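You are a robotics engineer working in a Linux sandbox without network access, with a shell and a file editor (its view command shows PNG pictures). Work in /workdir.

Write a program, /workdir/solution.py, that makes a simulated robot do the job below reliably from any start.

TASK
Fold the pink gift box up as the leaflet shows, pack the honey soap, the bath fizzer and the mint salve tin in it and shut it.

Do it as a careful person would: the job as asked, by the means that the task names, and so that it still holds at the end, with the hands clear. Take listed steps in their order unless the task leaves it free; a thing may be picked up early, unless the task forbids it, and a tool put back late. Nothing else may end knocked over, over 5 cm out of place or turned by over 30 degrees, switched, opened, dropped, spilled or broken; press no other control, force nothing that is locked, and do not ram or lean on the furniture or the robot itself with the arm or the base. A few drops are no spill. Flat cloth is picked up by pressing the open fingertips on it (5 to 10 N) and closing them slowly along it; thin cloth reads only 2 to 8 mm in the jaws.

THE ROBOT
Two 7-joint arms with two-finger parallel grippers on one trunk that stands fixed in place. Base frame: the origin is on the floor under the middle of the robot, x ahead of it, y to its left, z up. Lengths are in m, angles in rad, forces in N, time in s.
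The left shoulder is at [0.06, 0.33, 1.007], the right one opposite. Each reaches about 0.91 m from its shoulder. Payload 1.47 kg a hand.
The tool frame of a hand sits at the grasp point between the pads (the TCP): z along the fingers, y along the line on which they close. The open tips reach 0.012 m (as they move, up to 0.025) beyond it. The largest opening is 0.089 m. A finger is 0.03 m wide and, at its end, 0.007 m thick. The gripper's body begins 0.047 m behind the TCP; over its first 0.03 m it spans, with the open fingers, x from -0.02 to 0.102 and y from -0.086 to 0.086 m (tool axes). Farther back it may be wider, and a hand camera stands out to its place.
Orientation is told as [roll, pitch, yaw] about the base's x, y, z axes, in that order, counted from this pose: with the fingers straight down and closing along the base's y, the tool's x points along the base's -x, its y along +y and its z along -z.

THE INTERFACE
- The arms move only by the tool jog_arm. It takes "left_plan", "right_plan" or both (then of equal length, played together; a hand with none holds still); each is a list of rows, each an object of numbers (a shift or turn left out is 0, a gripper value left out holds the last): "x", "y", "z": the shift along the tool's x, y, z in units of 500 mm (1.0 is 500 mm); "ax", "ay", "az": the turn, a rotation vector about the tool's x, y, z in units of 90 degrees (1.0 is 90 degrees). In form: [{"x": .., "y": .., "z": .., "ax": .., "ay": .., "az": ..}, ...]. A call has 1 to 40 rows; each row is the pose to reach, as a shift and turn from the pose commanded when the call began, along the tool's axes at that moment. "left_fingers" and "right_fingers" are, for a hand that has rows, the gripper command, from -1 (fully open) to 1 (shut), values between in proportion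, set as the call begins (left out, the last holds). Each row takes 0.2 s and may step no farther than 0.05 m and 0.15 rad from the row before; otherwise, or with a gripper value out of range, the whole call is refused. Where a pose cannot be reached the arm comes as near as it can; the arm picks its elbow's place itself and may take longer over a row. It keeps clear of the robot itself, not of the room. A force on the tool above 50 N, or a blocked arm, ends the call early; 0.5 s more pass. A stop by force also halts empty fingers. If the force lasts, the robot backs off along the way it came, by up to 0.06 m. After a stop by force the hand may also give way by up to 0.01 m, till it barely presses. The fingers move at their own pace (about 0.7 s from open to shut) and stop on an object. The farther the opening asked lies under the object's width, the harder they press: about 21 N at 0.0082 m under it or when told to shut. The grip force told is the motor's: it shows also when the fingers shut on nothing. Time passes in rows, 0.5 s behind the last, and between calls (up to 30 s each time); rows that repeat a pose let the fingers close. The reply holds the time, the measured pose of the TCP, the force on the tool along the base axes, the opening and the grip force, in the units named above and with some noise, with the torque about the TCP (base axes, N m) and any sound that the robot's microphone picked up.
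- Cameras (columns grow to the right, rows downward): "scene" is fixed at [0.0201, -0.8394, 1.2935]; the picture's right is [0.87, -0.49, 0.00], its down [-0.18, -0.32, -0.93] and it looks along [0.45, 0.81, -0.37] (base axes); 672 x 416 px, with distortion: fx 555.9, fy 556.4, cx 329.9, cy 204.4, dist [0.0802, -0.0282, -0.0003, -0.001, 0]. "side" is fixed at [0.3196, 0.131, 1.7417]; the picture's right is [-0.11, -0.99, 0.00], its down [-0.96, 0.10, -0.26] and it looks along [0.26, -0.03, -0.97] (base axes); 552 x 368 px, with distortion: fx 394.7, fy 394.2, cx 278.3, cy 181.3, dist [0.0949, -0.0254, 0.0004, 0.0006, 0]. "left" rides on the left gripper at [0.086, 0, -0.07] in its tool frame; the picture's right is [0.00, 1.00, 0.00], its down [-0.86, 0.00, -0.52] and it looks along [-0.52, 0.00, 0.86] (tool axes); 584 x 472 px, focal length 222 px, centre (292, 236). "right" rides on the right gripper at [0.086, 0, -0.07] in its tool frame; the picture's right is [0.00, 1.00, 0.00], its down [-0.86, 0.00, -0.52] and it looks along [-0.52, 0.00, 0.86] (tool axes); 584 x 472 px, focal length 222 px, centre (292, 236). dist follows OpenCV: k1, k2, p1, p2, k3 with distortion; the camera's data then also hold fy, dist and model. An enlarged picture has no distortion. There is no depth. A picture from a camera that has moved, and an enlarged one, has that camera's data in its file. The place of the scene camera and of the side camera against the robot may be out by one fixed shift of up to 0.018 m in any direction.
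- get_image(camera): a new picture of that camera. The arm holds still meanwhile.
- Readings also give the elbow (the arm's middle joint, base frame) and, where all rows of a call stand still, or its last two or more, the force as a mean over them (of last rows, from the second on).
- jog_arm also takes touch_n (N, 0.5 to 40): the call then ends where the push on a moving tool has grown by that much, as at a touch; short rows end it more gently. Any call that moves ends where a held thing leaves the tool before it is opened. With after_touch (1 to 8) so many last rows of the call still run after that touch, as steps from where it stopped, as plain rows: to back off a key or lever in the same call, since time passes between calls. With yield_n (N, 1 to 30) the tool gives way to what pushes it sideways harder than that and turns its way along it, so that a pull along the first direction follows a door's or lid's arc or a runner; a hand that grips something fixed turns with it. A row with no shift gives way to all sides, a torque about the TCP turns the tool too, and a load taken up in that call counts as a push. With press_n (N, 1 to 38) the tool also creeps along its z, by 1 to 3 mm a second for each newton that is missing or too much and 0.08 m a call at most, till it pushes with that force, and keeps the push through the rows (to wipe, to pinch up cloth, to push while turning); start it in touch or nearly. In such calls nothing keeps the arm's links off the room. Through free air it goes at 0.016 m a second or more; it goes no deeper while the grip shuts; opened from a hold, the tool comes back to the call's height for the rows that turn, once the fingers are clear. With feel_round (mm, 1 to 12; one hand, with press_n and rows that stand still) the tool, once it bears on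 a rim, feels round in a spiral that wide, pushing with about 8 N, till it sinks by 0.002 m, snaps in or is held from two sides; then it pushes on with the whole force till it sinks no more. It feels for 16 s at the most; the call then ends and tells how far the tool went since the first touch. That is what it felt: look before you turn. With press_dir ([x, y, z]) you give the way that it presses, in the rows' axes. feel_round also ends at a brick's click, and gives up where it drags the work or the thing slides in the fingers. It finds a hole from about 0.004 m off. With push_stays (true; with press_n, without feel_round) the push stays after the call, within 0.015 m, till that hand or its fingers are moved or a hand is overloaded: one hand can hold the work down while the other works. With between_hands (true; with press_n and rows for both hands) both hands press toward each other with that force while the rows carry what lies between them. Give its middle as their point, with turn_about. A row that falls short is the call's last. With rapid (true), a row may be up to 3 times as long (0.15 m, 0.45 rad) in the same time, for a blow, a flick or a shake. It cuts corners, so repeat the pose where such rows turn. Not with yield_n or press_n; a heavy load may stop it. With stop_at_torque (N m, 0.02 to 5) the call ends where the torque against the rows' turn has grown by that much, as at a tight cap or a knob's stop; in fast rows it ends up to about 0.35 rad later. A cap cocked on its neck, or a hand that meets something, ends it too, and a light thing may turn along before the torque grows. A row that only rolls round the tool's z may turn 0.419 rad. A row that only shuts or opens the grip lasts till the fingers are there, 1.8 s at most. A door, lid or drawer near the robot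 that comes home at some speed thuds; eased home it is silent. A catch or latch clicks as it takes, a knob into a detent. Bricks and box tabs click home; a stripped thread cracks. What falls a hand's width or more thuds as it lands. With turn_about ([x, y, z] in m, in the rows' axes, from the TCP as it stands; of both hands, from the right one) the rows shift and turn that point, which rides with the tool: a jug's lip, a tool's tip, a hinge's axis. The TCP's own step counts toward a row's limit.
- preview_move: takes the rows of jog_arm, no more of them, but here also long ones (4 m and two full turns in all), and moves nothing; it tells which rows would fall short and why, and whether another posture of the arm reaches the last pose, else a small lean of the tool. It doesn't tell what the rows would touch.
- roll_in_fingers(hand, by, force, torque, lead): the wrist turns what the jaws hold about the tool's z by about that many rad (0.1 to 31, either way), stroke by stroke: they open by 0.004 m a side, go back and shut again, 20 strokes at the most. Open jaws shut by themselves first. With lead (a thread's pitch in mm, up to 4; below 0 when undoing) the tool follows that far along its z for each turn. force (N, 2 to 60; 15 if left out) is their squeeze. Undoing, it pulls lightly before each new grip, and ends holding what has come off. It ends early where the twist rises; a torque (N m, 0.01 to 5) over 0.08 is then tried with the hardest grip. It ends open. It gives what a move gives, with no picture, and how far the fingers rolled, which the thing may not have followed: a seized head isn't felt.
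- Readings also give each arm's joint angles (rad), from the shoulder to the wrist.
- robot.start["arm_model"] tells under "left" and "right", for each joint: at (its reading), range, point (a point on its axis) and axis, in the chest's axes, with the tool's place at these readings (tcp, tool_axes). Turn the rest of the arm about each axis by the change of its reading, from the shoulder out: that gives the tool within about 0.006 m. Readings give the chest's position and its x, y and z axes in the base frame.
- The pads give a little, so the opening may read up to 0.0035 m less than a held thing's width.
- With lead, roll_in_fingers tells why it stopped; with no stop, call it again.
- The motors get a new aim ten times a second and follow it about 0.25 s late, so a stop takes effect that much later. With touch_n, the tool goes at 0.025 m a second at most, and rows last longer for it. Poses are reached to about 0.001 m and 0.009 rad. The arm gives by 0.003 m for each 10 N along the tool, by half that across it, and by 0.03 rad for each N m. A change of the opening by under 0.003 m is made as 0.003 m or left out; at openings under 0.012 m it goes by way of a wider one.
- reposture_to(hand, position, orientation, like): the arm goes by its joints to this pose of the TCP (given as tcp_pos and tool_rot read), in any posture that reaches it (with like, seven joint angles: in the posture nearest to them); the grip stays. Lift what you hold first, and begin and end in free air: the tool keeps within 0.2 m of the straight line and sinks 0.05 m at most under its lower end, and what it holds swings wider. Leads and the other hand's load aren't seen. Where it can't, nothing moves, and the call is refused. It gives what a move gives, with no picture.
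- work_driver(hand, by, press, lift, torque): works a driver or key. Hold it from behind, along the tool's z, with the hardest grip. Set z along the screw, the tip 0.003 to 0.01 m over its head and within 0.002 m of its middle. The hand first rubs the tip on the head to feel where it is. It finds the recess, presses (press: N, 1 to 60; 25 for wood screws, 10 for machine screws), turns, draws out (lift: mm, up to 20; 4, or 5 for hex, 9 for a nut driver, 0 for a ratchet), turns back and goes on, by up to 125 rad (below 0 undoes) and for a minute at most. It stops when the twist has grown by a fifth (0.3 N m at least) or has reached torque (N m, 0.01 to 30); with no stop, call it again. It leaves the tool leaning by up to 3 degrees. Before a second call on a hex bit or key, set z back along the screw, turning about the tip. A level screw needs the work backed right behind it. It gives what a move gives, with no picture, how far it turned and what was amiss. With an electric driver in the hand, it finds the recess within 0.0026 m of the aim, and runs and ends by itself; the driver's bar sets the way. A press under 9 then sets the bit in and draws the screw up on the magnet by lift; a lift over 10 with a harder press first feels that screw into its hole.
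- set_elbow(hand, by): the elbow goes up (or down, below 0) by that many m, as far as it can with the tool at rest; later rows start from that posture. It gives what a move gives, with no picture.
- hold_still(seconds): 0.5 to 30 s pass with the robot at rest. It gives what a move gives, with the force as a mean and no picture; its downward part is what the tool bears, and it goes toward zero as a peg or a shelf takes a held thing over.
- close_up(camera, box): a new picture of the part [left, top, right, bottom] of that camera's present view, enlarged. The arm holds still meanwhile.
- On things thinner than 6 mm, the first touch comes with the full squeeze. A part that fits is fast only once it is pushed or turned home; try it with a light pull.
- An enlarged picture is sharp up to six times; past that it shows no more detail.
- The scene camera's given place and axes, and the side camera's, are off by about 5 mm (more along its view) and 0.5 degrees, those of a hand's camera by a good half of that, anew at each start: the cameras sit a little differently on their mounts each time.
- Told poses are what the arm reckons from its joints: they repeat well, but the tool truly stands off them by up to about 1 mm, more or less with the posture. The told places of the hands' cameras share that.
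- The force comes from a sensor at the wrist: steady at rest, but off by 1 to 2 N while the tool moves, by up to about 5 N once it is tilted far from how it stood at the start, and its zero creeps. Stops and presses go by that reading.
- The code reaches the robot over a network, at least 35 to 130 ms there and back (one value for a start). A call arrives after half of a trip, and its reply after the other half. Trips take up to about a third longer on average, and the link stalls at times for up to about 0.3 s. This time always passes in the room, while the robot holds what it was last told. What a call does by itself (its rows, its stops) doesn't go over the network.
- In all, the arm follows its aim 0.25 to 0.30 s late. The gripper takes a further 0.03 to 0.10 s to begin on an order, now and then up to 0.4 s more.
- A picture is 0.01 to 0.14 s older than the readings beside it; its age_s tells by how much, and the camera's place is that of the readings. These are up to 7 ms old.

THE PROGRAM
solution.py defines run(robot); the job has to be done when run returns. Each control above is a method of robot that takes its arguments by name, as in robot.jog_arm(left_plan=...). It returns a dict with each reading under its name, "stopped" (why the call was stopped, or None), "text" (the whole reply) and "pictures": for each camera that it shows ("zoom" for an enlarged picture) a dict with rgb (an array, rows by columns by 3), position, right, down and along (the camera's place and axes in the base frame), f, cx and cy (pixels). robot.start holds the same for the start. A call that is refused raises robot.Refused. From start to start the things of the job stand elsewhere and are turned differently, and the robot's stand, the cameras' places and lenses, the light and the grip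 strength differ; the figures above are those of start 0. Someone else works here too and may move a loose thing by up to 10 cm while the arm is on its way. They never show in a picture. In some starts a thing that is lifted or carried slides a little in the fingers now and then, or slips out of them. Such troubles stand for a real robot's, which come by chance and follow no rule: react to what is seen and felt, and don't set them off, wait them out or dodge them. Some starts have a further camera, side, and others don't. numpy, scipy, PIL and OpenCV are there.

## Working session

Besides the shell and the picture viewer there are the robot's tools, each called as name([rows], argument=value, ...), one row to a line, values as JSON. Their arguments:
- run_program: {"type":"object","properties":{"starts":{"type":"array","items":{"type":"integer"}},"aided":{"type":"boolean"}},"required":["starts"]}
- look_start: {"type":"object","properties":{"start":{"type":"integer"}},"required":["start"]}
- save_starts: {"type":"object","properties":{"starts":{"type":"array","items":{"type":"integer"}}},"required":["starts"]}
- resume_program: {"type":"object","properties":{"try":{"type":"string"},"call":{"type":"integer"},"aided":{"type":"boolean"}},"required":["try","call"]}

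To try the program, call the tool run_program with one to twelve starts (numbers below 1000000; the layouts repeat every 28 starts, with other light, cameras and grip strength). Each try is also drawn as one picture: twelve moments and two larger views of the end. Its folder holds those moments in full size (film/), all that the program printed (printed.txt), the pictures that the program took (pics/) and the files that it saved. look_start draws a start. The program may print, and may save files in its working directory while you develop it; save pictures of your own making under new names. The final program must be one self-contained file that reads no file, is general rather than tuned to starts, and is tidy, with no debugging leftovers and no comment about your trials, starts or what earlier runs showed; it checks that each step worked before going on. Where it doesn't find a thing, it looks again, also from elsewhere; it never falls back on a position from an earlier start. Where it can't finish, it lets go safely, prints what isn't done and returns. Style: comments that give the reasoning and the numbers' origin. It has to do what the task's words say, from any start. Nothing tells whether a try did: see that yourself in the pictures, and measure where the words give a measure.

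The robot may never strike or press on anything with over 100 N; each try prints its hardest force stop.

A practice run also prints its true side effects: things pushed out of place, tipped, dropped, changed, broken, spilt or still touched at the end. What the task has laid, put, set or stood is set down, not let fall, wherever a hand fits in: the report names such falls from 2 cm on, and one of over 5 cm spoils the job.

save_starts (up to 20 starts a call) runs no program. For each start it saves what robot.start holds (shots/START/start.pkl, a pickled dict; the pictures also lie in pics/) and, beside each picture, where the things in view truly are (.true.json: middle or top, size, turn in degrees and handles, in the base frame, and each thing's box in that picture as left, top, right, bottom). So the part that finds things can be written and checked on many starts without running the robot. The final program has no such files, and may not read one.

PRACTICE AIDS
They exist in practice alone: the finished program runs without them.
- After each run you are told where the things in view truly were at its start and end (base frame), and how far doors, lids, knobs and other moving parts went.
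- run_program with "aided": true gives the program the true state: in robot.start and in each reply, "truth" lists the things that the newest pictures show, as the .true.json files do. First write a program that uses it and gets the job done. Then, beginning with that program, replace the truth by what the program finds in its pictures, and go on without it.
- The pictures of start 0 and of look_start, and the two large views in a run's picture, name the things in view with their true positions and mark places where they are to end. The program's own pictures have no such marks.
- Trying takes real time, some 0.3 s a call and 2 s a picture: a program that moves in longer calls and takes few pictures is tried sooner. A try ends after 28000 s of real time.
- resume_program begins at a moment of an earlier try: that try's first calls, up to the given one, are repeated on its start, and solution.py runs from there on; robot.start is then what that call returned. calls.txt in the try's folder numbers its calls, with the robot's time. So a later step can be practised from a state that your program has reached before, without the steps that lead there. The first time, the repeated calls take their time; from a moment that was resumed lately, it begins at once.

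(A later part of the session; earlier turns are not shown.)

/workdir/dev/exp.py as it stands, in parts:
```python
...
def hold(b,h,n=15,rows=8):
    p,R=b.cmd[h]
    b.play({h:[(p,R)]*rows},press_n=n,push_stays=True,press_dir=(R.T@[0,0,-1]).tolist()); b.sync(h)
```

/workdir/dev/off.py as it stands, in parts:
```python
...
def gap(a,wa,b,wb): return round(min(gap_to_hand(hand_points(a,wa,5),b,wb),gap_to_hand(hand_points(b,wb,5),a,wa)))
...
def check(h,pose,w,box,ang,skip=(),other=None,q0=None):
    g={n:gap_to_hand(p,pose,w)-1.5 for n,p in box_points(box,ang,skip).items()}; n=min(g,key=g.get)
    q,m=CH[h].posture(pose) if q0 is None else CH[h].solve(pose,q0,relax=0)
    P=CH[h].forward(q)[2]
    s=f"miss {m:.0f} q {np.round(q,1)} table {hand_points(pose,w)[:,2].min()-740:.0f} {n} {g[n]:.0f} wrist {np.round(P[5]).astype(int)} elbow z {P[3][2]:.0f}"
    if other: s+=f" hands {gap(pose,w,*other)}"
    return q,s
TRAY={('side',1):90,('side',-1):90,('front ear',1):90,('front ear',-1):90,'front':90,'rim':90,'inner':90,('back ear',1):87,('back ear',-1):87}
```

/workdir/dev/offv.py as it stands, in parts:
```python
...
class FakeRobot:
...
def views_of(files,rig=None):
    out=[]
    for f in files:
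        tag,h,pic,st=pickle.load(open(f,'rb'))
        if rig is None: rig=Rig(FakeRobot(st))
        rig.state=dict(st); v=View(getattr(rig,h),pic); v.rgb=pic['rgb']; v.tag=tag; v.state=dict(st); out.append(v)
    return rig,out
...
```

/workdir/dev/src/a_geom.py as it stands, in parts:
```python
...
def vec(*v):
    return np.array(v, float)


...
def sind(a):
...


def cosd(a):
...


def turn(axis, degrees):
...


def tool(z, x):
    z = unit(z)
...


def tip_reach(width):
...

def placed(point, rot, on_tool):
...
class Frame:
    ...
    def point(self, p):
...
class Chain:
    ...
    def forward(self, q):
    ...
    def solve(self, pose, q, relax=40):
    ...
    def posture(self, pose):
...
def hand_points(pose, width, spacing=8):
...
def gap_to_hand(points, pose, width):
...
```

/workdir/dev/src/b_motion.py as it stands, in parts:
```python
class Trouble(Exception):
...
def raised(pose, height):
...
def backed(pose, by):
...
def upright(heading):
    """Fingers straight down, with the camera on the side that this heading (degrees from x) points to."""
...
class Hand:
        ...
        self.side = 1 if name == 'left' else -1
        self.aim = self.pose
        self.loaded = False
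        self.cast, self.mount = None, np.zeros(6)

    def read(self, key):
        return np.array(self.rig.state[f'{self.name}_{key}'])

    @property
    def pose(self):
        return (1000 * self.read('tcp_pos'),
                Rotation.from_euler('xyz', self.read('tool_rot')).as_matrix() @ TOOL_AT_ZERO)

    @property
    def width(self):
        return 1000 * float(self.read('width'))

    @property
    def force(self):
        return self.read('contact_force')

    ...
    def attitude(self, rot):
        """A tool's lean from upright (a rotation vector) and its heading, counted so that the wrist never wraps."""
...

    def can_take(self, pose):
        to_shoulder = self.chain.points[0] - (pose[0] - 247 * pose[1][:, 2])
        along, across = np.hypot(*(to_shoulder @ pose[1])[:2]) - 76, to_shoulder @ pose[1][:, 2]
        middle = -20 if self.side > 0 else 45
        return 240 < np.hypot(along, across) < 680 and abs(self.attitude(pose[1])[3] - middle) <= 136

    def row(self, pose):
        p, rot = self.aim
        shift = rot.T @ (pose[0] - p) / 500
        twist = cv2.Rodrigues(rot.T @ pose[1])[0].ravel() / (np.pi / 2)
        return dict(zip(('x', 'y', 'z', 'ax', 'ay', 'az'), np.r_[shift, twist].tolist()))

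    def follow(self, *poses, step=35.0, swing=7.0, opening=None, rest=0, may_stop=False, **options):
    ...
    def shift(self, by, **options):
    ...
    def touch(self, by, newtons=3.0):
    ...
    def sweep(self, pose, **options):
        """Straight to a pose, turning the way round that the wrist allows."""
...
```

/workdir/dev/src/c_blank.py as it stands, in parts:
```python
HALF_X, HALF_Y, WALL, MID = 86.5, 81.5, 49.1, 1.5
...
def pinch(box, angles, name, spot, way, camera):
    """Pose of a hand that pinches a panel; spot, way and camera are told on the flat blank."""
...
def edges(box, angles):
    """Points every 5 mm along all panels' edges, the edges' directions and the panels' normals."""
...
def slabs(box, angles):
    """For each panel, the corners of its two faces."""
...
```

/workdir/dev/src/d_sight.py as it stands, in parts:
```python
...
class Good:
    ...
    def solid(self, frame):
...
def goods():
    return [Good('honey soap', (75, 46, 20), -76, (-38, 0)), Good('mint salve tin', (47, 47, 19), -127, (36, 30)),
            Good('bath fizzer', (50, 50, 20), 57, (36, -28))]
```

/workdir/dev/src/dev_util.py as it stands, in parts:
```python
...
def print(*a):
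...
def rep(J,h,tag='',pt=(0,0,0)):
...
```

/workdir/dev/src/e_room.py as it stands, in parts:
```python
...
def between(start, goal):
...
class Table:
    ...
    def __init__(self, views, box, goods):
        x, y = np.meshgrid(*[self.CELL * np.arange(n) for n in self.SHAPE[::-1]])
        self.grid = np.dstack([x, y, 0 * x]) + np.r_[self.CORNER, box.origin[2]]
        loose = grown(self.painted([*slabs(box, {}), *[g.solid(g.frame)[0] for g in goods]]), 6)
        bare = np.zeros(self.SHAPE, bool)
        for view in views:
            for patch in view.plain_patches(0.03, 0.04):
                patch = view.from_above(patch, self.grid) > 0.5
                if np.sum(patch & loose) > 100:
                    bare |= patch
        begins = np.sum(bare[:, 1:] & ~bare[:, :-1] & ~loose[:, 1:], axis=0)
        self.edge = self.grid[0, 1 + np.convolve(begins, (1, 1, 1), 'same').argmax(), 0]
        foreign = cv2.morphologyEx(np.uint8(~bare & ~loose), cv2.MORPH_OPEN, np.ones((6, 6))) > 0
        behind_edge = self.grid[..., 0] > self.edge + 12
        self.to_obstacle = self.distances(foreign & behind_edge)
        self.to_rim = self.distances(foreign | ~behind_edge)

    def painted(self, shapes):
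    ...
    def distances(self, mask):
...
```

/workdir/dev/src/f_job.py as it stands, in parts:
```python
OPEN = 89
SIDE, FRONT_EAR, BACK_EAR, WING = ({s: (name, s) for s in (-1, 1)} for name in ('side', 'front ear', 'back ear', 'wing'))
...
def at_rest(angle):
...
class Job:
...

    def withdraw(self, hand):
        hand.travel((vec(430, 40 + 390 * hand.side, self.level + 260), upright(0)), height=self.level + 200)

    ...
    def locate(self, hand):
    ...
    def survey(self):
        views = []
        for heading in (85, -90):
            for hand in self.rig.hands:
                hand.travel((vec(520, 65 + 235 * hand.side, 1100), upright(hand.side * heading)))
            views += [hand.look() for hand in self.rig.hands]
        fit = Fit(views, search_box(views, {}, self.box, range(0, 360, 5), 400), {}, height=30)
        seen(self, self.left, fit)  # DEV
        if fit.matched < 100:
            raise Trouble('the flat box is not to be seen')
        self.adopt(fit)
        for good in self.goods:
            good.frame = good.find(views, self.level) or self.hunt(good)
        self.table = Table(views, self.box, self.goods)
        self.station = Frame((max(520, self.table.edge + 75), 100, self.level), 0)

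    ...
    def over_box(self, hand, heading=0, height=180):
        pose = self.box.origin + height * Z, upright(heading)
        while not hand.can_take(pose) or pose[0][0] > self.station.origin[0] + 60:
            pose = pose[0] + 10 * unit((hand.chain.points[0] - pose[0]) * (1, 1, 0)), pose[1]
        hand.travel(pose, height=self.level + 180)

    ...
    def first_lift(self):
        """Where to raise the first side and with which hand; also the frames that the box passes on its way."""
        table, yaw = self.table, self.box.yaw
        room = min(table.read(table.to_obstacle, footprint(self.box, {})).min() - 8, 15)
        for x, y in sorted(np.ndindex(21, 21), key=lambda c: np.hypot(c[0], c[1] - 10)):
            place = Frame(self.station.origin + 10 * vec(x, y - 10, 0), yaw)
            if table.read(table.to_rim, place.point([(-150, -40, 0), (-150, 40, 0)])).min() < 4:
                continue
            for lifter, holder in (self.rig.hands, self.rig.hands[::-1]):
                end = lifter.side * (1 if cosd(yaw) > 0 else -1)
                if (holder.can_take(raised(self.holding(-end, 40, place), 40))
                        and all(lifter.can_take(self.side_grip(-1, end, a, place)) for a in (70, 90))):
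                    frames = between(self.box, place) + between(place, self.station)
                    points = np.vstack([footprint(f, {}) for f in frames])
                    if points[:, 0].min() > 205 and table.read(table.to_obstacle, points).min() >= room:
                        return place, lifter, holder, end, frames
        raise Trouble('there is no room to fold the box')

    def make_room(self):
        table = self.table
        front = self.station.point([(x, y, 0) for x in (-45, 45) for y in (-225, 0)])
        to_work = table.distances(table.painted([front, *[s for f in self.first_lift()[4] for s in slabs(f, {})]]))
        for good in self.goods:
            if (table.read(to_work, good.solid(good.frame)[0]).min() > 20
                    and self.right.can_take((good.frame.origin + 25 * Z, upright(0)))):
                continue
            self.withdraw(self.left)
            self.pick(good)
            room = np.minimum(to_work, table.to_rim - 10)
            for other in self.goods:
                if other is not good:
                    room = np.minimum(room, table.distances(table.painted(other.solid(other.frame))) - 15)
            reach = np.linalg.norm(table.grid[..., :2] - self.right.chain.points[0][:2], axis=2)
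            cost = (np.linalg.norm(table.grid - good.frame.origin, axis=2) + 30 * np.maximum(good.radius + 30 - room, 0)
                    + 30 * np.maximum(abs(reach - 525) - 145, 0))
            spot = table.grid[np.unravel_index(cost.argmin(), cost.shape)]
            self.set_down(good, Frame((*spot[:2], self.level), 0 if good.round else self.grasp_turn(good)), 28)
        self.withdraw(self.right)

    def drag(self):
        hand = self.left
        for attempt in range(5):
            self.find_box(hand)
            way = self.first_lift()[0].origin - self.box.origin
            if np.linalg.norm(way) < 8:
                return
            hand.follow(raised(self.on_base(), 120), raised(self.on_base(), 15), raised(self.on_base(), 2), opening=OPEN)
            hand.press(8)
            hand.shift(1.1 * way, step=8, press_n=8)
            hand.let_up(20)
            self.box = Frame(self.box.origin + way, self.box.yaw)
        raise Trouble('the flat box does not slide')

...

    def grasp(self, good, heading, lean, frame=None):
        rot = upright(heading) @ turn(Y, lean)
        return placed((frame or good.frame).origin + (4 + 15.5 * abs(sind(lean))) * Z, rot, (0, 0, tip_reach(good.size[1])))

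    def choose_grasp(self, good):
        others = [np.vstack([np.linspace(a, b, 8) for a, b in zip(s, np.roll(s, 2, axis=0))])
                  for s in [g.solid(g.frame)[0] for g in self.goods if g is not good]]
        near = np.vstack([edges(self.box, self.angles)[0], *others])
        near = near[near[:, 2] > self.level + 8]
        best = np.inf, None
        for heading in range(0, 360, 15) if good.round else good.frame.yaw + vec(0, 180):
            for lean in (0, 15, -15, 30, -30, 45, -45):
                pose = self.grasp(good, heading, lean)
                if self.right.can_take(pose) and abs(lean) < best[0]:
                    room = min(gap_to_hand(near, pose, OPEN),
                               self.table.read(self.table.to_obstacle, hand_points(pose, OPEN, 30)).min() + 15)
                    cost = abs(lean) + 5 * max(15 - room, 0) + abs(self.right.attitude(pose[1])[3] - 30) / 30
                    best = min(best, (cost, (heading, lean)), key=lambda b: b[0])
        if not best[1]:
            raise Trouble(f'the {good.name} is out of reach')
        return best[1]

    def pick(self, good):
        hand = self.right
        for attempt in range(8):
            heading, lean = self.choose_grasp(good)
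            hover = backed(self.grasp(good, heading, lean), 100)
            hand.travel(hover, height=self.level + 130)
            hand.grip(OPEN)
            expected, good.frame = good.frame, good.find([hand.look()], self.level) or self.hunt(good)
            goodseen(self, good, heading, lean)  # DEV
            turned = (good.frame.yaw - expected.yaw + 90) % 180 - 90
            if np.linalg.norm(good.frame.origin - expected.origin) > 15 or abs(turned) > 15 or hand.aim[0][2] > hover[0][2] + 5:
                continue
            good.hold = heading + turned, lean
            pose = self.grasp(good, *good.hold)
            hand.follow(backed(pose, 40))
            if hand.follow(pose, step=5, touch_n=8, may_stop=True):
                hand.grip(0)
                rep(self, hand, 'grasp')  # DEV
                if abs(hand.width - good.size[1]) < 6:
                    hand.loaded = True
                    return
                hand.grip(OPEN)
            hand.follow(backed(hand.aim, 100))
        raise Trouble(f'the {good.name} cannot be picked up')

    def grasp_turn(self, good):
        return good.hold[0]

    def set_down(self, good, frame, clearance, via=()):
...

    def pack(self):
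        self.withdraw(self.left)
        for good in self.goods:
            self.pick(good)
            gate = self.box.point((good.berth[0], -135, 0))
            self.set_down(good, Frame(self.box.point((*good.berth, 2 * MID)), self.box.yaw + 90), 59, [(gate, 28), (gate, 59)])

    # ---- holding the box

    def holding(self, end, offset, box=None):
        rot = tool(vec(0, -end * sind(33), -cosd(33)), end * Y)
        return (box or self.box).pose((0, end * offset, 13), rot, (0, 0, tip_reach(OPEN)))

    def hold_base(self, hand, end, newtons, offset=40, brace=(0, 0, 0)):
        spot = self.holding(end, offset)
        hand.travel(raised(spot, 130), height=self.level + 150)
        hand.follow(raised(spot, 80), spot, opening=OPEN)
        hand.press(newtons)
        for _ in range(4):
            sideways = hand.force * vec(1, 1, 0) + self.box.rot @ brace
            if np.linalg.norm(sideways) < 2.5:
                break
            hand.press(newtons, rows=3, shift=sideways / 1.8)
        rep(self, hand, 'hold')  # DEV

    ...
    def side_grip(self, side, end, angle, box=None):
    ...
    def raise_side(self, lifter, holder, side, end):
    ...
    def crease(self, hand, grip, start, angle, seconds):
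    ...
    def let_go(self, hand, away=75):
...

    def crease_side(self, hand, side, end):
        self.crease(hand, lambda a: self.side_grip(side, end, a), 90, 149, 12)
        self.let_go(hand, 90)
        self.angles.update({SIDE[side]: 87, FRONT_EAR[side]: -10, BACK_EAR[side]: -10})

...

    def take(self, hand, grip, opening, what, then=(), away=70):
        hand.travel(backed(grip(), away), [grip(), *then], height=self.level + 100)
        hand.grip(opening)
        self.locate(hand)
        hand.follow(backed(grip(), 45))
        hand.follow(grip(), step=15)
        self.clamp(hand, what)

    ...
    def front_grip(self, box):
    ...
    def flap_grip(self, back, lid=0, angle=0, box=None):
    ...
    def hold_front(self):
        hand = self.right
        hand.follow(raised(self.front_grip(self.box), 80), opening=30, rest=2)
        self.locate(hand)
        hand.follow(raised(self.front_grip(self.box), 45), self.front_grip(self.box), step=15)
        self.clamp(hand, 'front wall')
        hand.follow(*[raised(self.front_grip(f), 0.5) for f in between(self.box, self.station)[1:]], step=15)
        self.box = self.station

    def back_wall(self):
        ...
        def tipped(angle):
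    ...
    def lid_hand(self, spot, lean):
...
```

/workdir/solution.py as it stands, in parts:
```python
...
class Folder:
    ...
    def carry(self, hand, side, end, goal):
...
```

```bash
        self.angles.update({'back': 90, 'lid': 90, 'flap': 90})
        for hand in self.rig.hands:
            self.withdraw(hand)

    def calibrate_both(self):
        for hand in self.rig.hands:
            self.calibrate(hand)

    def steps(self):
        return [self.survey, self.feel_table, self.make_room, self.drag, self.calibrate_both, self.first_side,
                self.second_side, self.front_ears, self.front_wall, self.roll_front, self.back_ears, self.back_wall,
                self.lid_parts, self.pack, self.shut_lid]
E
python3 - <<'E'
p='/workdir/dev/src/d_sight.py'; s=open(p).read()
s=s.replace("        self.spread = np.sqrt(np.diag(np.linalg.inv(information)))\n","        self.good = self.matched >= 25 and self.share > 0.55\n        self.spread = np.sqrt(np.diag(np.linalg.inv(information)))  # DEV\n")
s=s.replace("doubt = np.r_[30, 30, height, 10,","doubt = np.r_[15, 15, height, 5,")
s=s.replace("        self.round, self.frame = size[0] == size[1], None\n","        self.round, self.frame, self.hold = size[0] == size[1], None, None\n        self.radius = size[0] / 2 if self.round else np.hypot(*size[:2]) / 2\n")
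s=s.replace("        self.share = best[0]\n","        self.share = best[0]  # DEV\n")
open(p,'w').write(s)
E
cat > dev/src/dev_util.py <<'E'
import pickle, os, sys, traceback
np.set_printoptions(precision=1, suppress=True, linewidth=200)
SHORT={'right side':'RS','left side':'LS','right front ear':'RFE','left front ear':'LFE','right back ear':'RBE','left back ear':'LBE','front wall':'FW','wall top':'WT','inner wall':'IW','back wall':'BW','lid':'LID','lid flap':'FL','right lid wing':'RW','left lid wing':'LW'}
MINE={('side',1):'RS',('side',-1):'LS',('front ear',1):'RFE',('front ear',-1):'LFE',('back ear',1):'RBE',('back ear',-1):'LBE','front':'FW','rim':'WT','inner':'IW','back':'BW','lid':'LID','flap':'FL',('wing',1):'RW',('wing',-1):'LW'}
LOG=[]
_print=print
def print(*a):
    LOG.append(' '.join(str(x) for x in a))
def truth(rig):
    return {t['name'].replace('pink gift box ',''):t for t in rig.state.get('truth',[])}
def true_frame(rig):
    T=truth(rig); t=T['pink gift box']; c=1000*np.array(t['centre']); c[2]=740
    yaw=t['yaw']
    if 'left side' in T and 'right side' in T and 'back wall' in T and 'front wall' in T:
        a=np.array(T['right side']['pivot'])-T['left side']['pivot']; b=np.array(T['back wall']['pivot'])-T['front wall']['pivot']
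        yaw=np.degrees(np.arctan2(a[1]-b[0],a[0]+b[1]))
    return Frame(c,yaw)
SEEN={}
def angs(rig):
    T=truth(rig); ch=[n for n in SHORT if n in T and abs(T[n]['now']-SEEN.get(n,0))>0.9]
    for n in ch: SEEN[n]=T[n]['now']
    s=' '.join(f"{SHORT[n]}={T[n]['now']:.0f}" for n in ch)
    if 'pink gift box' in T:
        t=T['pink gift box']; b=f" box={','.join(str(int(round(1000*x))) for x in t['centre'])},{t['yaw']:.0f},{t['tilt']}"
        if b!=SEEN.get('box'): s+=b; SEEN['box']=b
    return s
def ints(v,d=0): return ','.join(f'{x:.{d}f}' for x in v)
def rep(J,h,tag='',pt=(0,0,0)):
    F=J.box; st=h.rig.state
    print(f'{h.rig.ncall}',tag,h.name[0],ints(F.local(h.where(pt))),'F'+ints(F.rot.T@h.force),f'w{h.width:.1f}',angs(h.rig),(st['stopped'] or '')[:30])
def seen(J,h,fit):
    T=truth(J.rig); s=''
    if 'pink gift box' in T:
        t=true_frame(J.rig); s='err '+ints(np.r_[fit.box.origin-t.origin,(fit.box.yaw-t.yaw+180)%360-180][[0,1,3]],1)
        tr={SHORT[n]:T[n]['now'] for n in SHORT if n in T}
        s+=' '+' '.join(f"{MINE[n]}~{a:.0f}({tr[MINE[n]]:.0f})" for n,a in fit.angles.items() if MINE[n] in tr and abs(a-tr[MINE[n]])>2.5)
    else: s=ints(np.r_[fit.box.origin[:2],fit.box.yaw],1)+' '+' '.join(f'{MINE[n]}~{a:.0f}' for n,a in fit.angles.items() if n not in J.locked)
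    print(f'{J.rig.ncall} see{J.rig.nshot}',h.name[0],fit.matched,f'{fit.share:.2f}',s)
    pickle.dump((fit.box.origin,fit.box.yaw,fit.angles,h.mount,h.cast,J.box.origin,J.box.yaw,J.angles,J.locked),open(f'f{J.rig.nshot:03d}.pkl','wb'))
def goodseen(J,g,heading,lean):
    T=truth(J.rig); s=''
    if g.name in T: t=T[g.name]; s='err '+ints(np.r_[g.frame.origin[:2]-1000*np.array(t['centre'][:2]),0 if g.round else (g.frame.yaw-t['yaw']+90)%180-90])
    print(f'{J.rig.ncall} see{J.rig.nshot}',g.name[:5],ints(g.frame.origin[:2]),f'h{heading:.0f} l{lean} {g.share:.2f}',s)
def keep(rig,hand,view):
    st={k:v for k,v in rig.state.items() if k not in ('pictures',)}
    st.setdefault('arm_model',START0['arm_model'])
    rig.nshot=getattr(rig,'nshot',0)+1
    pickle.dump(('',hand.name,dict(rig.state['pictures'][hand.name]),st),open(f'v{rig.nshot:03d}.pkl','wb'))
def zoom(rig,P,cam='scene',size=150):
    if not hasattr(rig,'cams'): rig.cams={}
    c=rig.cams.get(cam)
    if c is None: c=rig.cams[cam]=rig.call('get_image',camera=cam)['pictures'][cam]
    d=np.array(P)-1000*np.array(c['position']); z=d@c['along']; u=c['cx']+c['f']*(d@c['right'])/z; v=c['cy']+c['f']*(d@c['down'])/z; r=c['f']*size/z
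    H,W=c['rgb'].shape[:2]
    return rig.call('close_up',camera=cam,box=[int(max(0,u-r)),int(max(0,v-r*.75)),int(min(W,u+r)),int(min(H,v+r*.75))])
def handgap(rig,a=None,wa=None):
    return round(float(gap_to_hand(hand_points(rig.left.pose,rig.left.width),rig.right.pose,rig.right.width)))
def save_job(J,name):
    d={k:v for k,v in J.__dict__.items() if k not in ('rig','left','right')}
    def flat(o):
        if isinstance(o,(Frame,Good,Table)): return ('OBJ',type(o).__name__,flat(o.__dict__))
        if isinstance(o,dict): return {k:flat(v) for k,v in o.items()}
        if isinstance(o,list): return [flat(v) for v in o]
        return o
    pickle.dump((flat(d),[(h.mount,h.cast,h.aim,h.loaded) for h in J.rig.hands],getattr(J.rig,'ncall',0)),open(f'job_{name}.pkl','wb'))
def load_job(J,blob):
    d,hs,n=pickle.loads(blob)
    def un(o):
        if isinstance(o,tuple) and len(o)==3 and isinstance(o[0],str) and o[0]=='OBJ':
            c=globals()[o[1]]; x=c.__new__(c); x.__dict__.update(un(o[2])); return x
        if isinstance(o,dict): return {k:un(v) for k,v in o.items()}
        if isinstance(o,list): return [un(v) for v in o]
        return o
    J.__dict__.update(un(d)); J.rig.ncall=n
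    for h,(m,c,a,l) in zip(J.rig.hands,hs): h.mount,h.cast,h.aim,h.loaded=m,c,a,l
def dump_log(tail=3):
    open('log.txt','w').write('\n'.join(LOG)+'\n')
    for l in [l for l in LOG if l.startswith(('TROUBLE','Traceback','NOT','DONE'))][-tail:]: _print(l[:200])
E
cat > dev/e11.py <<'E'
FIRST,LAST,BLOB=None,None,None
#RESUME
def run(robot):
    J=Job(robot); names=[s.__name__ for s in J.steps()]
    if BLOB:
        import base64,zlib; load_job(J,zlib.decompress(base64.b64decode(BLOB)))
    try:
        for step in J.steps()[names.index(FIRST) if FIRST else 0:names.index(LAST)+1 if LAST else None]:
            print('==',step.__name__,getattr(J.rig,'ncall',0),J.rig.state['time']); save_job(J,step.__name__)
            step()
        print('DONE',angs(J.rig))
    except Trouble as e: print('TROUBLE',step.__name__,e)
    except Exception: print('Traceback',traceback.format_exc()[-900:])
    try: zoom(J.rig,J.box.point((0,30,50)),size=200)
    except Exception: pass
    dump_log()
E
cat > dev/rs.py <<'E'
# usage: rs.py exp.py [run step [last]]  -> builds solution.py (resuming at that step's saved state) and prints the call number
import sys,glob,base64,zlib,pickle
src=''.join(open(f).read() for f in sorted(glob.glob('/workdir/dev/src/[a-z]_*.py'))+sorted(glob.glob('/workdir/dev/src/dev_*.py')))
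e=open(sys.argv[1]).read(); a=sys.argv[2:]
if a and a[0]!='-':
    d=sorted(glob.glob(f'/workdir/runs/{a[0]}*'))[-1]; b=open(f'{d}/job_{a[1]}.pkl','rb').read()
    e=e.replace('#RESUME',f"FIRST,LAST,BLOB={a[1]!r},{(a[2] if len(a)>2 else None)!r},{base64.b64encode(zlib.compress(b))!r}"); print(d.split('/')[-1],'call',pickle.loads(b)[2])
elif a: e=e.replace('#RESUME',f"LAST={a[1]!r}")
open('/workdir/solution.py','w').write(src+e); compile(src+e,'s','exec')
E
cat > dev/o6.py <<'E'
exec(open('/workdir/dev/offv.py').read().replace("class FakeRobot","print=_print\nclass FakeRobot"))
ims=[]
for s in (7,22,13,6):
    rig,V=views_of(sorted(glob.glob(f'runs/042_start{s}/v00[1-4].pkl'))); T=true_frame(rig)
    J=Job(FakeRobot(V[0].state)); J.box=Frame(T.origin,(T.yaw+100)%360-100)
    for g in J.goods: g.frame=g.find(V,740)
    t=time.time(); J.table=Table(V,J.box,J.goods); J.station=Frame((max(520,J.table.edge+75),100,740),0)
    p,l,h,e,fr=J.first_lift(); print(s,J.table.edge,p.origin,l.name,e,len(fr),[J.choose_grasp(g) for g in J.goods],round(time.time()-t,1))
    im=np.dstack([np.clip(J.table.to_obstacle*4,0,255),np.clip(J.table.to_rim*4,0,255),255*J.table.painted([s for f in fr for s in slabs(f,{})]+[g.solid(g.frame)[0] for g in J.goods])]).astype(np.uint8)
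    ims.append(np.ascontiguousarray(im.transpose(1,0,2)[::-1,::-1]))
sheet(ims,4)
E
python3 dev/o6.py
```

```text
Traceback (most recent call last):
  File "/workdir/dev/o6.py", line 8, in <module>
    p,l,h,e,fr=J.first_lift(); print(s,J.table.edge,p.origin,l.name,e,len(fr),[J.choose_grasp(g) for g in J.goods],round(time.time()-t,1))
               ~~~~~~~~~~~~^^
  File "<string>", line 786, in first_lift
Trouble: there is no room to fold the box
```

View /workdir/dev/t.png

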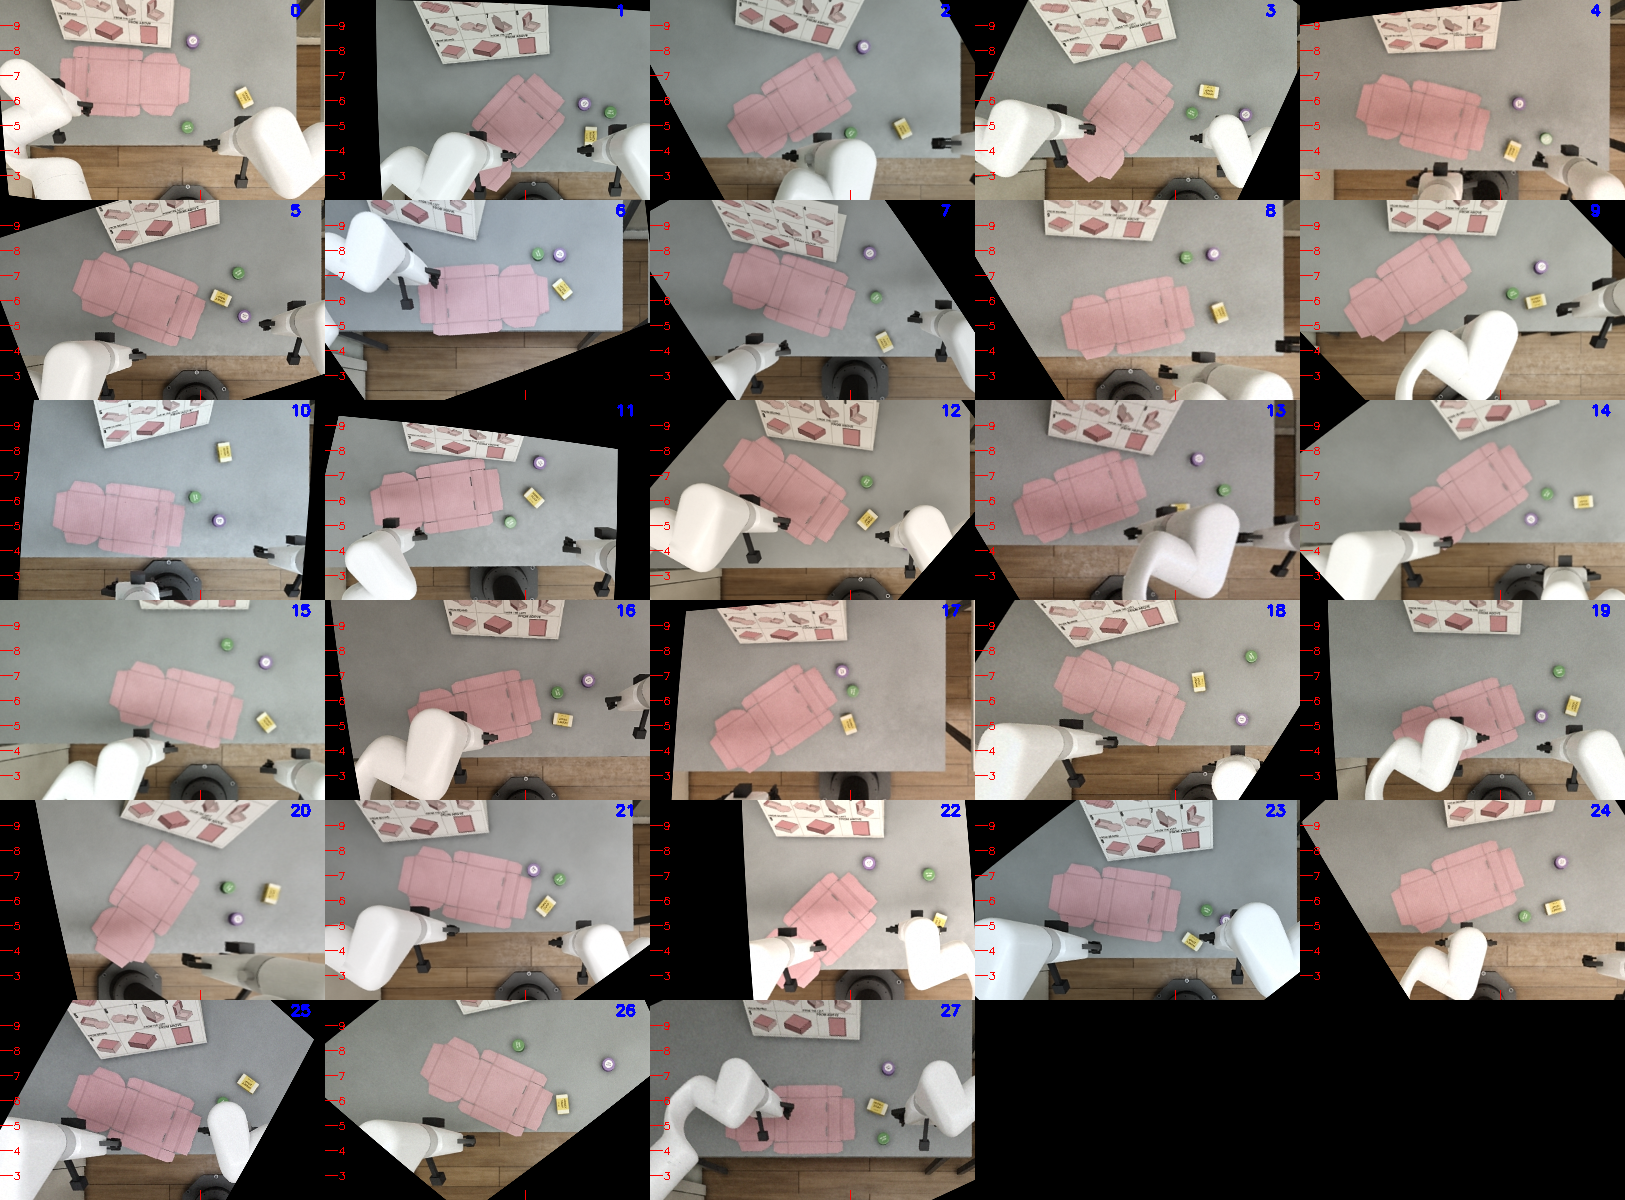

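```bash
cd /workdir; python3 - <<'E'
p='dev/o6.py'; s=open(p).read()
s=s.replace("    p,l,h,e,fr=J.first_lift(); print(s,J.table.edge,p.origin,l.name,e,len(fr),[J.choose_grasp(g) for g in J.goods],round(time.time()-t,1))\n",
"""    try: p,l,h,e,fr=J.first_lift(); print(s,J.table.edge,p.origin,l.name,e,len(fr),[J.choose_grasp(g) for g in J.goods],round(time.time()-t,1))
    except Trouble as e: print(s,e,J.table.edge,J.right.can_take(J.holding(-1,40)),J.left.can_take(J.side_grip(-1,1,90))); fr=[J.box]
""")
open(p,'w').write(s)
E
python3 dev/o6.py
```

```text
7 there is no room to fold the box 378.0 False True
22 there is no room to fold the box 330.0 True False
13 there is no room to fold the box 434.0 False True
6 482.0 [557. 100. 740.] left -1 58 [(np.float64(40.0), 0), (60, 15), (45, 0)] 0.3
```

View /workdir/dev/t.png

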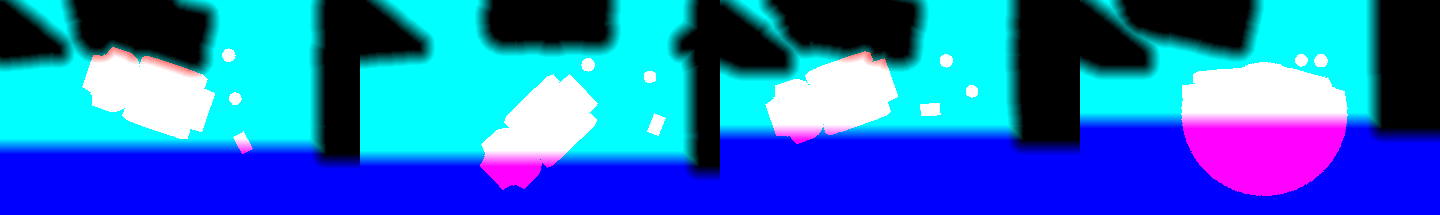

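```bash
cd /workdir; cat > dev/o7.py <<'E'
exec(open('/workdir/dev/offv.py').read().replace("class FakeRobot","print=_print\nclass FakeRobot"))
rig,V=views_of(sorted(glob.glob(f'runs/042_start7/v001.pkl'))); J=Job(FakeRobot(V[0].state)); L,R=J.rig.hands
def info(h,pose):
    q,m=h.chain.posture(pose); t=(h.chain.points[0]-(pose[0]-247*pose[1][:,2]))@pose[1]
    P=h.chain.forward(q)[2]
    return f"{h.name[0]} m{m:.0f} q7 {np.degrees(q[6]):5.0f} approx {np.degrees(np.arctan2(-t[1],-t[0])):5.0f} d {np.linalg.norm(P[5]-P[0]):.0f}/{np.hypot(np.hypot(*t[:2])-76,t[2]):.0f} q3 {q[2]:.1f}"
for x,yaw in ((520,-35),(630,-25),(531,-19),(520,0),(520,12),(620,20),(620,33),(520,56),(557,184)):
    b=Frame((x,100,740),yaw)
    for l,h in ((L,R),(R,L)):
        end=l.side*(1 if cosd(yaw)>0 else -1)
        print(x,yaw,'| hold',info(h,J.holding(-end,40,b)),'| lift',info(l,J.side_grip(-1,end,90,b)))
J.box=Frame((545,100,740),0)
for l,s,e in ((L,-1,1),(L,-1,-1),(R,-1,-1),(L,1,1)): print(s,e,[info(l,J.side_grip(s,e,a)) for a in (90,149)])
# packing clearances
A={**TRAY,'back':37,('wing',1):88,('wing',-1):88,'flap':70}
for g in J.goods:
    p=J.grasp(g,90,0,Frame(J.box.point((*g.berth,3)),0)); print(g.name,check('right',p,g.size[1]+10,J.box,A,skip=('base',))[1])
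E
python3 dev/o7.py
```

```text
520 -35 | hold r m0 q7   160 approx  -159 d 397/397 q3 0.3 | lift l m0 q7    77 approx    77 d 359/359 q3 -0.0
520 -35 | hold l m0 q7    45 approx    65 d 502/496 q3 0.1 | lift r m2 q7   173 approx  -176 d 523/523 q3 -0.1
630 -25 | hold r m0 q7   106 approx  -137 d 507/497 q3 0.3 | lift l m0 q7    84 approx    84 d 455/455 q3 -0.0
630 -25 | hold l m0 q7    56 approx    72 d 579/576 q3 0.1 | lift r m0 q7   158 approx  -158 d 584/584 q3 -0.0
531 -19 | hold r m0 q7    82 approx  -134 d 452/423 q3 0.2 | lift l m0 q7    96 approx    96 d 362/362 q3 0.0
531 -19 | hold l m0 q7    51 approx    77 d 468/459 q3 0.1 | lift r m0 q7   158 approx  -158 d 508/508 q3 0.0
520 0 | hold r m0 q7    75 approx  -112 d 470/453 q3 0.2 | lift l m0 q7   119 approx   119 d 355/354 q3 0.0
520 0 | hold l m0 q7    54 approx    93 d 408/389 q3 0.1 | lift r m0 q7   138 approx  -138 d 480/480 q3 0.0
520 12 | hold r m0 q7    71 approx  -101 d 496/485 q3 0.2 | lift l m0 q7   134 approx   134 d 362/362 q3 0.0
520 12 | hold l m0 q7    55 approx   104 d 383/354 q3 0.1 | lift r m0 q7   124 approx  -124 d 471/471 q3 0.0
620 20 | hold r m0 q7    76 approx   -91 d 602/599 q3 0.1 | lift l m0 q7   137 approx   137 d 455/455 q3 -0.0
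620 20 | hold l m0 q7    70 approx   111 d 452/431 q3 0.1 | lift r m0 q7   108 approx  -108 d 543/543 q3 -0.0
620 33 | hold r m0 q7    72 approx   -80 d 641/640 q3 0.1 | lift l m0 q7   151 approx   152 d 469/469 q3 -0.0
620 33 | hold l m0 q7    71 approx   126 d 434/402 q3 0.2 | lift r m0 q7    93 approx   -93 d 544/544 q3 0.0
520 56 | hold r m0 q7    55 approx   -65 d 621/620 q3 0.1 | lift l m4 q7  -173 approx  -178 d 416/416 q3 0.2
520 56 | hold l m0 q7  -173 approx   165 d 287/282 q3 -0.1 | lift r m0 q7    73 approx   -73 d 477/477 q3 0.0
557 184 | hold r m0 q7    77 approx  -107 d 506/495 q3 0.2 | lift l m0 q7   113 approx   113 d 542/542 q3 -0.0
557 184 | hold l m0 q7    58 approx    96 d 431/413 q3 0.1 | lift r m0 q7   121 approx  -121 d 643/643 q3 -0.0
-1 1 ['l m0 q7   118 approx   118 d 376/376 q3 -0.0', 'l m1 q7   112 approx   116 d 649/650 q3 0.1']
-1 -1 ['l m0 q7   -57 approx   -58 d 396/396 q3 0.0', 'l m13 q7   -60 approx   -60 d 642/662 q3 0.4']
-1 -1 ['r m0 q7   136 approx  -136 d 497/497 q3 0.0', 'r m80 q7   130 approx  -133 d 646/727 q3 0.4']
1 1 ['l m0 q7   110 approx   110 d 534/534 q3 -0.0', 'l m0 q7    89 approx   162 d 386/354 q3 -0.0']
honey soap miss 0 q [ 0.7  0.7  0.   1.6 -0.   0.8 -0.8] table 9 ('side', -1) -1 wrist [ 453   46 1017] elbow z 1187
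mint salve tin miss 0 q [ 0.7  1.   0.   1.  -0.   1.1 -0.8] table 9 ('side', 1) -1 wrist [ 524   79 1017] elbow z 1108
bath fizzer miss 0 q [ 0.6  0.9  0.   1.3 -0.   0.9 -0.9] table 9 ('side', 1) -0 wrist [ 521   25 1016] elbow z 1154
```

```bash
cd /workdir; python3 - <<'E'
p='dev/src/b_motion.py'; s=open(p).read()
a=s.index('    def can_take'); b=s.index('    def row(')
s=s[:a]+'''    def in_reach(self, pose):
        x, y, z = (self.chain.points[0] - pose[0]) @ pose[1] + 247 * Z
        return 240 < np.hypot(np.hypot(x, y) - 76, z) < 680

    def can_take(self, pose):
        if not self.in_reach(pose):
            return False
        posture, miss = self.chain.posture(pose)
        return miss < 1 and abs(posture[6]) < 2.5

'''+s[b:]
open(p,'w').write(s)
p='dev/src/f_job.py'; s=open(p).read()
def cut(a,b,new):
    global s
    i=s.index(a); j=s.index(b,i); s=s[:i]+new+s[j:]
s=s.replace("while not hand.can_take(pose) or","while not hand.in_reach(pose) or")
s=s.replace("frames = between(self.box, place) + between(place, self.station)","frames = between(self.box, place) + between(place, self.twist_place) + [self.station]")
s=s.replace('''    def withdraw(self''','''    @property
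    def twist_place(self):
        return Frame((515, 150, self.level), 0)

    def withdraw(self''')
cut("    def make_room","    def drag",'''    def make_room(self):
        table = self.table
        front = self.station.point([(x, y, 0) for x in (-45, 45) for y in (-225, 0)])
        self.to_work = table.distances(table.painted([front, *[s for f in self.first_lift()[4] for s in slabs(f, {})]]))
        for good in self.goods:
            if table.read(self.to_work, good.solid(good.frame)[0]).min() < 20:
                self.withdraw(self.left)
                self.pick(good)
                self.put_aside(good)
        self.withdraw(self.right)

    def put_aside(self, good):
        table = self.table
        room = np.minimum(self.to_work, table.to_rim - 10)
        for other in self.goods:
            if other is not good:
                room = np.minimum(room, table.distances(table.painted(other.solid(other.frame))) - 15)
        reach = np.linalg.norm(table.grid[..., :2] - self.right.chain.points[0][:2], axis=2)
        cost = (np.linalg.norm(table.grid - good.frame.origin, axis=2) + 30 * np.maximum(good.radius + 30 - room, 0)
                + 30 * np.maximum(abs(reach - 540) - 130, 0))
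        spot = table.grid[np.unravel_index(cost.argmin(), cost.shape)]
        self.set_down(good, Frame((*spot[:2], self.level), 45))

''')
cut("    def grasp(self","    def pick",'''    def grasp(self, good, heading, lean, frame=None):
        return placed((frame or good.frame).origin + 7 * Z, upright(heading) @ turn(Y, lean),
                      (-min(lean / 3, 10), 0, tip_reach(good.size[1])))

    def choose_grasp(self, good):
        others = [np.vstack([np.linspace(a, b, 8) for a, b in zip(s, np.roll(s, 2, axis=0))])
                  for s in [g.solid(g.frame)[0] for g in self.goods if g is not good]]
        near = np.vstack([edges(self.box, self.angles)[0], *others])
        near = near[near[:, 2] > self.level + 8]
        options = []
        for heading in range(0, 360, 15) if good.round else good.frame.yaw + vec(0, 180):
            for lean in (0, 15, 30, 45):
                pose = self.grasp(good, heading, lean)
                if self.right.in_reach(pose) and self.right.in_reach(backed(pose, 100)):
                    room = min(gap_to_hand(near, pose, OPEN),
                               self.table.read(self.table.to_obstacle, hand_points(pose, OPEN, 30)).min() + 15)
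                    cost = lean + 5 * max(15 - room, 0) + abs(self.right.attitude(pose[1])[3] - 30) / 30
                    options.append((cost, heading, lean))
        for _, heading, lean in sorted(options):
            if self.right.can_take(self.grasp(good, heading, lean)):
                return heading, lean
        raise Trouble(f'the {good.name} is out of reach')

''')
cut("    def grasp_turn","    # ---- holding",'''    def set_down(self, good, frame, clearance=28, via=()):
        hand, lean = self.right, good.hold[1]
        pose = self.grasp(good, frame.yaw, lean, frame)
        hand.shift(28 * Z, step=12)
        for point in via:
            hand.sweep(self.grasp(good, frame.yaw, lean, Frame(point, 0)), step=25)
        hand.sweep(raised(pose, self.level + clearance - frame.origin[2]), step=25)
        hand.follow(raised(pose, 8), step=10)
        hand.touch(-14 * Z, 2.5)
        rep(self, hand, 'down')  # DEV
        hand.loaded = False
        hand.grip(good.size[1] + 10)
        good.frame = frame
        hand.follow(backed(hand.aim, 30), backed(hand.aim, 100), step=15)

    def pack(self):
        self.withdraw(self.left)
        for good in self.goods:
            self.pick(good)
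            if good.hold[1] > 15:
                self.put_aside(good)
                self.pick(good)
            gate = self.box.point([(good.berth[0], -135, z) for z in (28, 59)])
            self.set_down(good, Frame(self.box.point((*good.berth, 2 * MID)), self.box.yaw + 90), 59, gate)

''')
cut("    def holding(","    def hold_base",'''    def holding(self, end, offset, box=None):
        box = box or self.box
        askew = (box.yaw + 90) % 180 - 90
        rot = turn(Z, np.clip(np.clip(askew, -15, 25) - askew, -25, 25)) @ tool(vec(0, -end * sind(33), -cosd(33)), end * Y)
        return box.pose((0, end * offset, 13), rot, (0, 0, tip_reach(OPEN)))

''')
cut("    def crease_side","    def take(",'''    def carry(self, hand, grip, goal):
        hand.follow(*[grip(frame) for frame in between(self.box, goal)[1:]], step=15)
        self.box = goal
        rep(self, hand, 'carried')  # DEV

    def crease_side(self, hand, side, end, angle=149):
        self.crease(hand, lambda a: self.side_grip(side, end, a), 90, angle, 12)
        self.angles.update({SIDE[side]: at_rest(angle) - 2, FRONT_EAR[side]: -10 * (angle > 140), BACK_EAR[side]: -10 * (angle > 140)})

    def first_side(self):
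        _, hand, holder, end, _ = self.first_lift()
        self.raise_side(hand, holder, -1, end)
        self.withdraw(holder)
        self.carry(hand, lambda f: self.side_grip(-1, end, 90, f), self.twist_place)
        if hand is self.right:
            self.crease_side(hand, -1, end, 122)
            self.let_go(hand)
            self.withdraw(hand)
            hand, end = self.left, 1
            self.take(hand, lambda: self.side_grip(-1, end, 82), 50, 'side')
            self.carry(hand, lambda f: self.side_grip(-1, end, 90, f), self.twist_place)
        self.crease_side(hand, -1, end)
        self.carry(hand, lambda f: self.side_grip(-1, end, 88, f), self.station)
        self.let_go(hand, 90)

    def second_side(self):
        self.raise_side(self.left, self.right, 1, 1)
        self.crease_side(self.left, 1, 1)
        self.let_go(self.left, 90)
        self.locate(self.left)

''')
s=s.replace('''        hand.follow(*[raised(self.front_grip(f), 0.5) for f in between(self.box, self.station)[1:]], step=15)
        self.box = self.station
''','''        self.carry(hand, lambda f: raised(self.front_grip(f), 0.5), self.station)
''')
open(p,'w').write(s)
p='dev/src/d_sight.py'; s=open(p).read()
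s=s.replace("(-38, 0)","(-36, 0)").replace("(36, 30)","(35, 31)").replace("(36, -28)","(35, -26)")
open(p,'w').write(s)
E
python3 dev/o6.py; cat > dev/o7.py <<'E'
exec(open('/workdir/dev/offv.py').read().replace("class FakeRobot","print=_print\nclass FakeRobot"))
rig,V=views_of(sorted(glob.glob(f'runs/042_start7/v001.pkl'))); J=Job(FakeRobot(V[0].state)); L,R=J.rig.hands
def info(h,pose):
    q,m=h.chain.posture(pose); P=h.chain.forward(q)[2]
    return f"{h.name[0]} m{m:.0f} d{np.linalg.norm(P[5]-P[0]):.0f} {np.round(q,1)}"
J.box=J.twist_place
for l,s,e,a in ((L,-1,1,149),(L,-1,-1,149),(R,-1,-1,122)): print(s,e,info(l,J.side_grip(s,e,a)))
print(info(L,backed(J.side_grip(-1,1,82),70)))
for x,yaw,l,h in ((520,-35,L,R),(520,56,R,L),(520,44,R,L),(620,33,R,L),(630,-25,L,R)):
    J.box=Frame((x,100,740),yaw); end=l.side; H=J.holding(-end,40); H=raised(H,-10)
    print(x,yaw,info(h,H),gap(H,89,J.side_grip(-1,end,90),40))
J.box=Frame((557,100,740),0); J.angles={'back':37,'lid':0}
for s in (-1,1):
    def grip(angle=0, slant=18, sunk=0):
        return pinch(J.box,{'back':37-sunk,WING[s]:angle}, WING[s], (s * 114.5, 240), -Y * cosd(slant) - s * X * sind(slant), -s * X)
    for p in (backed(grip(),70),grip(120),grip(69,68),grip(150,68,12)): print(s,info(L,p))
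print(info(L,backed(J.flap_grip(-2,-1,0,J.box.tipped(vec(0,-83,0),15)),60)))
print(info(L,J.flap_grip(19,0,122))); print(info(L,J.lid_hand((310,170),40)))
E
python3 dev/o7.py
```

```text
7 378.0 [550. 100. 740.] left 1 15 [(np.float64(28.0), 0), (30, 0), (30, 15)] 0.5
22 330.0 [520. 100. 740.] right -1 16 [(np.float64(338.0), 0), (30, 0), (30, 15)] 1.0
13 there is no room to fold the box 434.0 False True
6 482.0 [567. 110. 740.] left -1 58 [(np.float64(40.0), 0), (45, 15), (45, 15)] 1.4
-1 1 l m0 d609 [0.2 1.1 0.  1.1 0.2 2.  1.8]
-1 -1 l m0 d619 [ 0.3  1.1  0.1  1.   0.2  2.  -1.3]
-1 -1 r m0 d632 [0.7 1.1 0.1 0.9 0.3 1.6 2.2]
l m0 d295 [ 0.4 -0.2  0.   2.6 -0.1  0.6  2.1]
520 -35 r m0 d448 [0.5 0.6 0.2 2.  1.3 0.2 1.3] 43
520 56 l m0 d361 [0.4 0.3 0.  2.4 1.8 0.3 0.9] 45
520 44 l m0 d363 [0.3 0.3 0.1 2.4 1.6 0.4 0.9] 43
620 33 l m0 d443 [0.1 0.6 0.2 2.  1.2 0.4 1.2] 39
630 -25 r m0 d522 [0.4 0.8 0.2 1.7 0.8 0.4 1.6] 40
-1 l m0 d318 [-0.6 -0.1 -0.1  2.5  1.   1.2 -1.1]
-1 l m0 d433 [-0.2  0.2 -0.   2.1  0.6  1.2  1.5]
-1 l m0 d277 [ 0.1 -0.3  0.1  2.7 -0.6  0.5  2.1]
-1 l m0 d617 [-0.   1.  -0.   1.   0.1  2.1  2. ]
1 l m47 d644 [-0.4  1.5  0.5  0.1  0.3  2.1  2.9]
1 l m0 d476 [-0.2  0.4  0.   1.9  0.8  1.   0.4]
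1 l m0 d631 [ 0.2  0.9 -0.1  0.9 -0.1  1.7  1.9]
1 l m0 d306 [-0.2  0.4  0.   2.6 -0.3 -0.8  1.3]
l m0 d584 [-0.8  1.   0.1  1.3  0.9  1.9 -0.9]
l m0 d469 [ 0.4  0.5 -0.1  1.9 -0.9  1.2  0.8]
l m0 d514 [-0.5  0.5  0.   1.7  0.6  1.4 -0.7]
```

```bash
cd /workdir; python3 - <<'E'
p='dev/src/f_job.py'; s=open(p).read()
s=s.replace("np.ndindex(21, 21)","np.ndindex(21, 36)").replace("self.table.edge + 75","self.table.edge + 68")
open(p,'w').write(s)
p='dev/src/e_room.py'; s=open(p).read()
s=s.replace("'same').argmax(), 0]","'same').argmax(), 0] - 8").replace("self.edge + 12","self.edge + 16")
open(p,'w').write(s)
E
sed -i 's/edge+75/edge+68/' dev/o6.py; python3 dev/o6.py; cat > dev/o7.py <<'E'
exec(open('/workdir/dev/offv.py').read().replace("class FakeRobot","print=_print\nclass FakeRobot"))
rig,V=views_of(sorted(glob.glob(f'runs/042_start7/v001.pkl'))); J=Job(FakeRobot(V[0].state)); L,R=J.rig.hands
for x in (520,545):
  J.box=Frame((x,100,740),0); s=1
  def grip(angle=0, slant=18, sunk=0):
    return pinch(J.box,{'back':37-sunk,WING[s]:angle}, WING[s], (s * 114.5, 240), -Y * cosd(slant) - s * X * sind(slant), -s * X)
  q=L.chain.posture(grip(60))[0]
  for p in (grip(60),grip(),backed(grip(),45),backed(grip(),70)):
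    q,m=L.chain.solve(p,q,relax=5); P=L.chain.forward(q)[2]; print(x,round(m),np.round(q,1),round(np.linalg.norm(P[5]-P[0])),L.in_reach(p),p[0])
E
python3 dev/o7.py
```

```text
7 370.0 [550. 100. 740.] left 1 15 [(np.float64(28.0), 0), (30, 0), (30, 15)] 0.5
22 322.0 [520. 100. 740.] right -1 16 [(np.float64(338.0), 0), (30, 0), (30, 15)] 1.0
13 there is no room to fold the box 426.0 False True
6 474.0 [572. 130. 740.] left -1 57 [(np.float64(40.0), 0), (45, 15), (45, 15)] 5.3
520 0 [-0.2  0.6  0.   1.5  0.6  1.4  1.6] 551 True [622.2 305.9 878.3]
520 0 [-0.3  1.   0.1  1.   0.7  1.8  2.6] 622 True [642.  326.6 850.8]
520 0 [-0.4  1.2  0.1  0.6  0.6  1.9  2.7] 645 True [655.9 360.8 876.6]
520 14 [-0.5  1.4  0.5  0.3  0.3  2.   2.9] 648 True [663.7 379.8 890.9]
545 0 [-0.2  0.7  0.1  1.4  0.6  1.4  1.7] 574 True [647.2 305.9 878.3]
545 0 [-0.3  1.2  0.1  0.7  0.6  1.9  2.7] 644 True [667.  326.6 850.8]
545 24 [-0.4  1.4  0.5  0.3  0.3  2.   2.9] 647 True [680.9 360.8 876.6]
545 36 [-0.5  1.2  0.6  0.7  0.2  1.9  2.9] 644 False [688.7 379.8 890.9]
```

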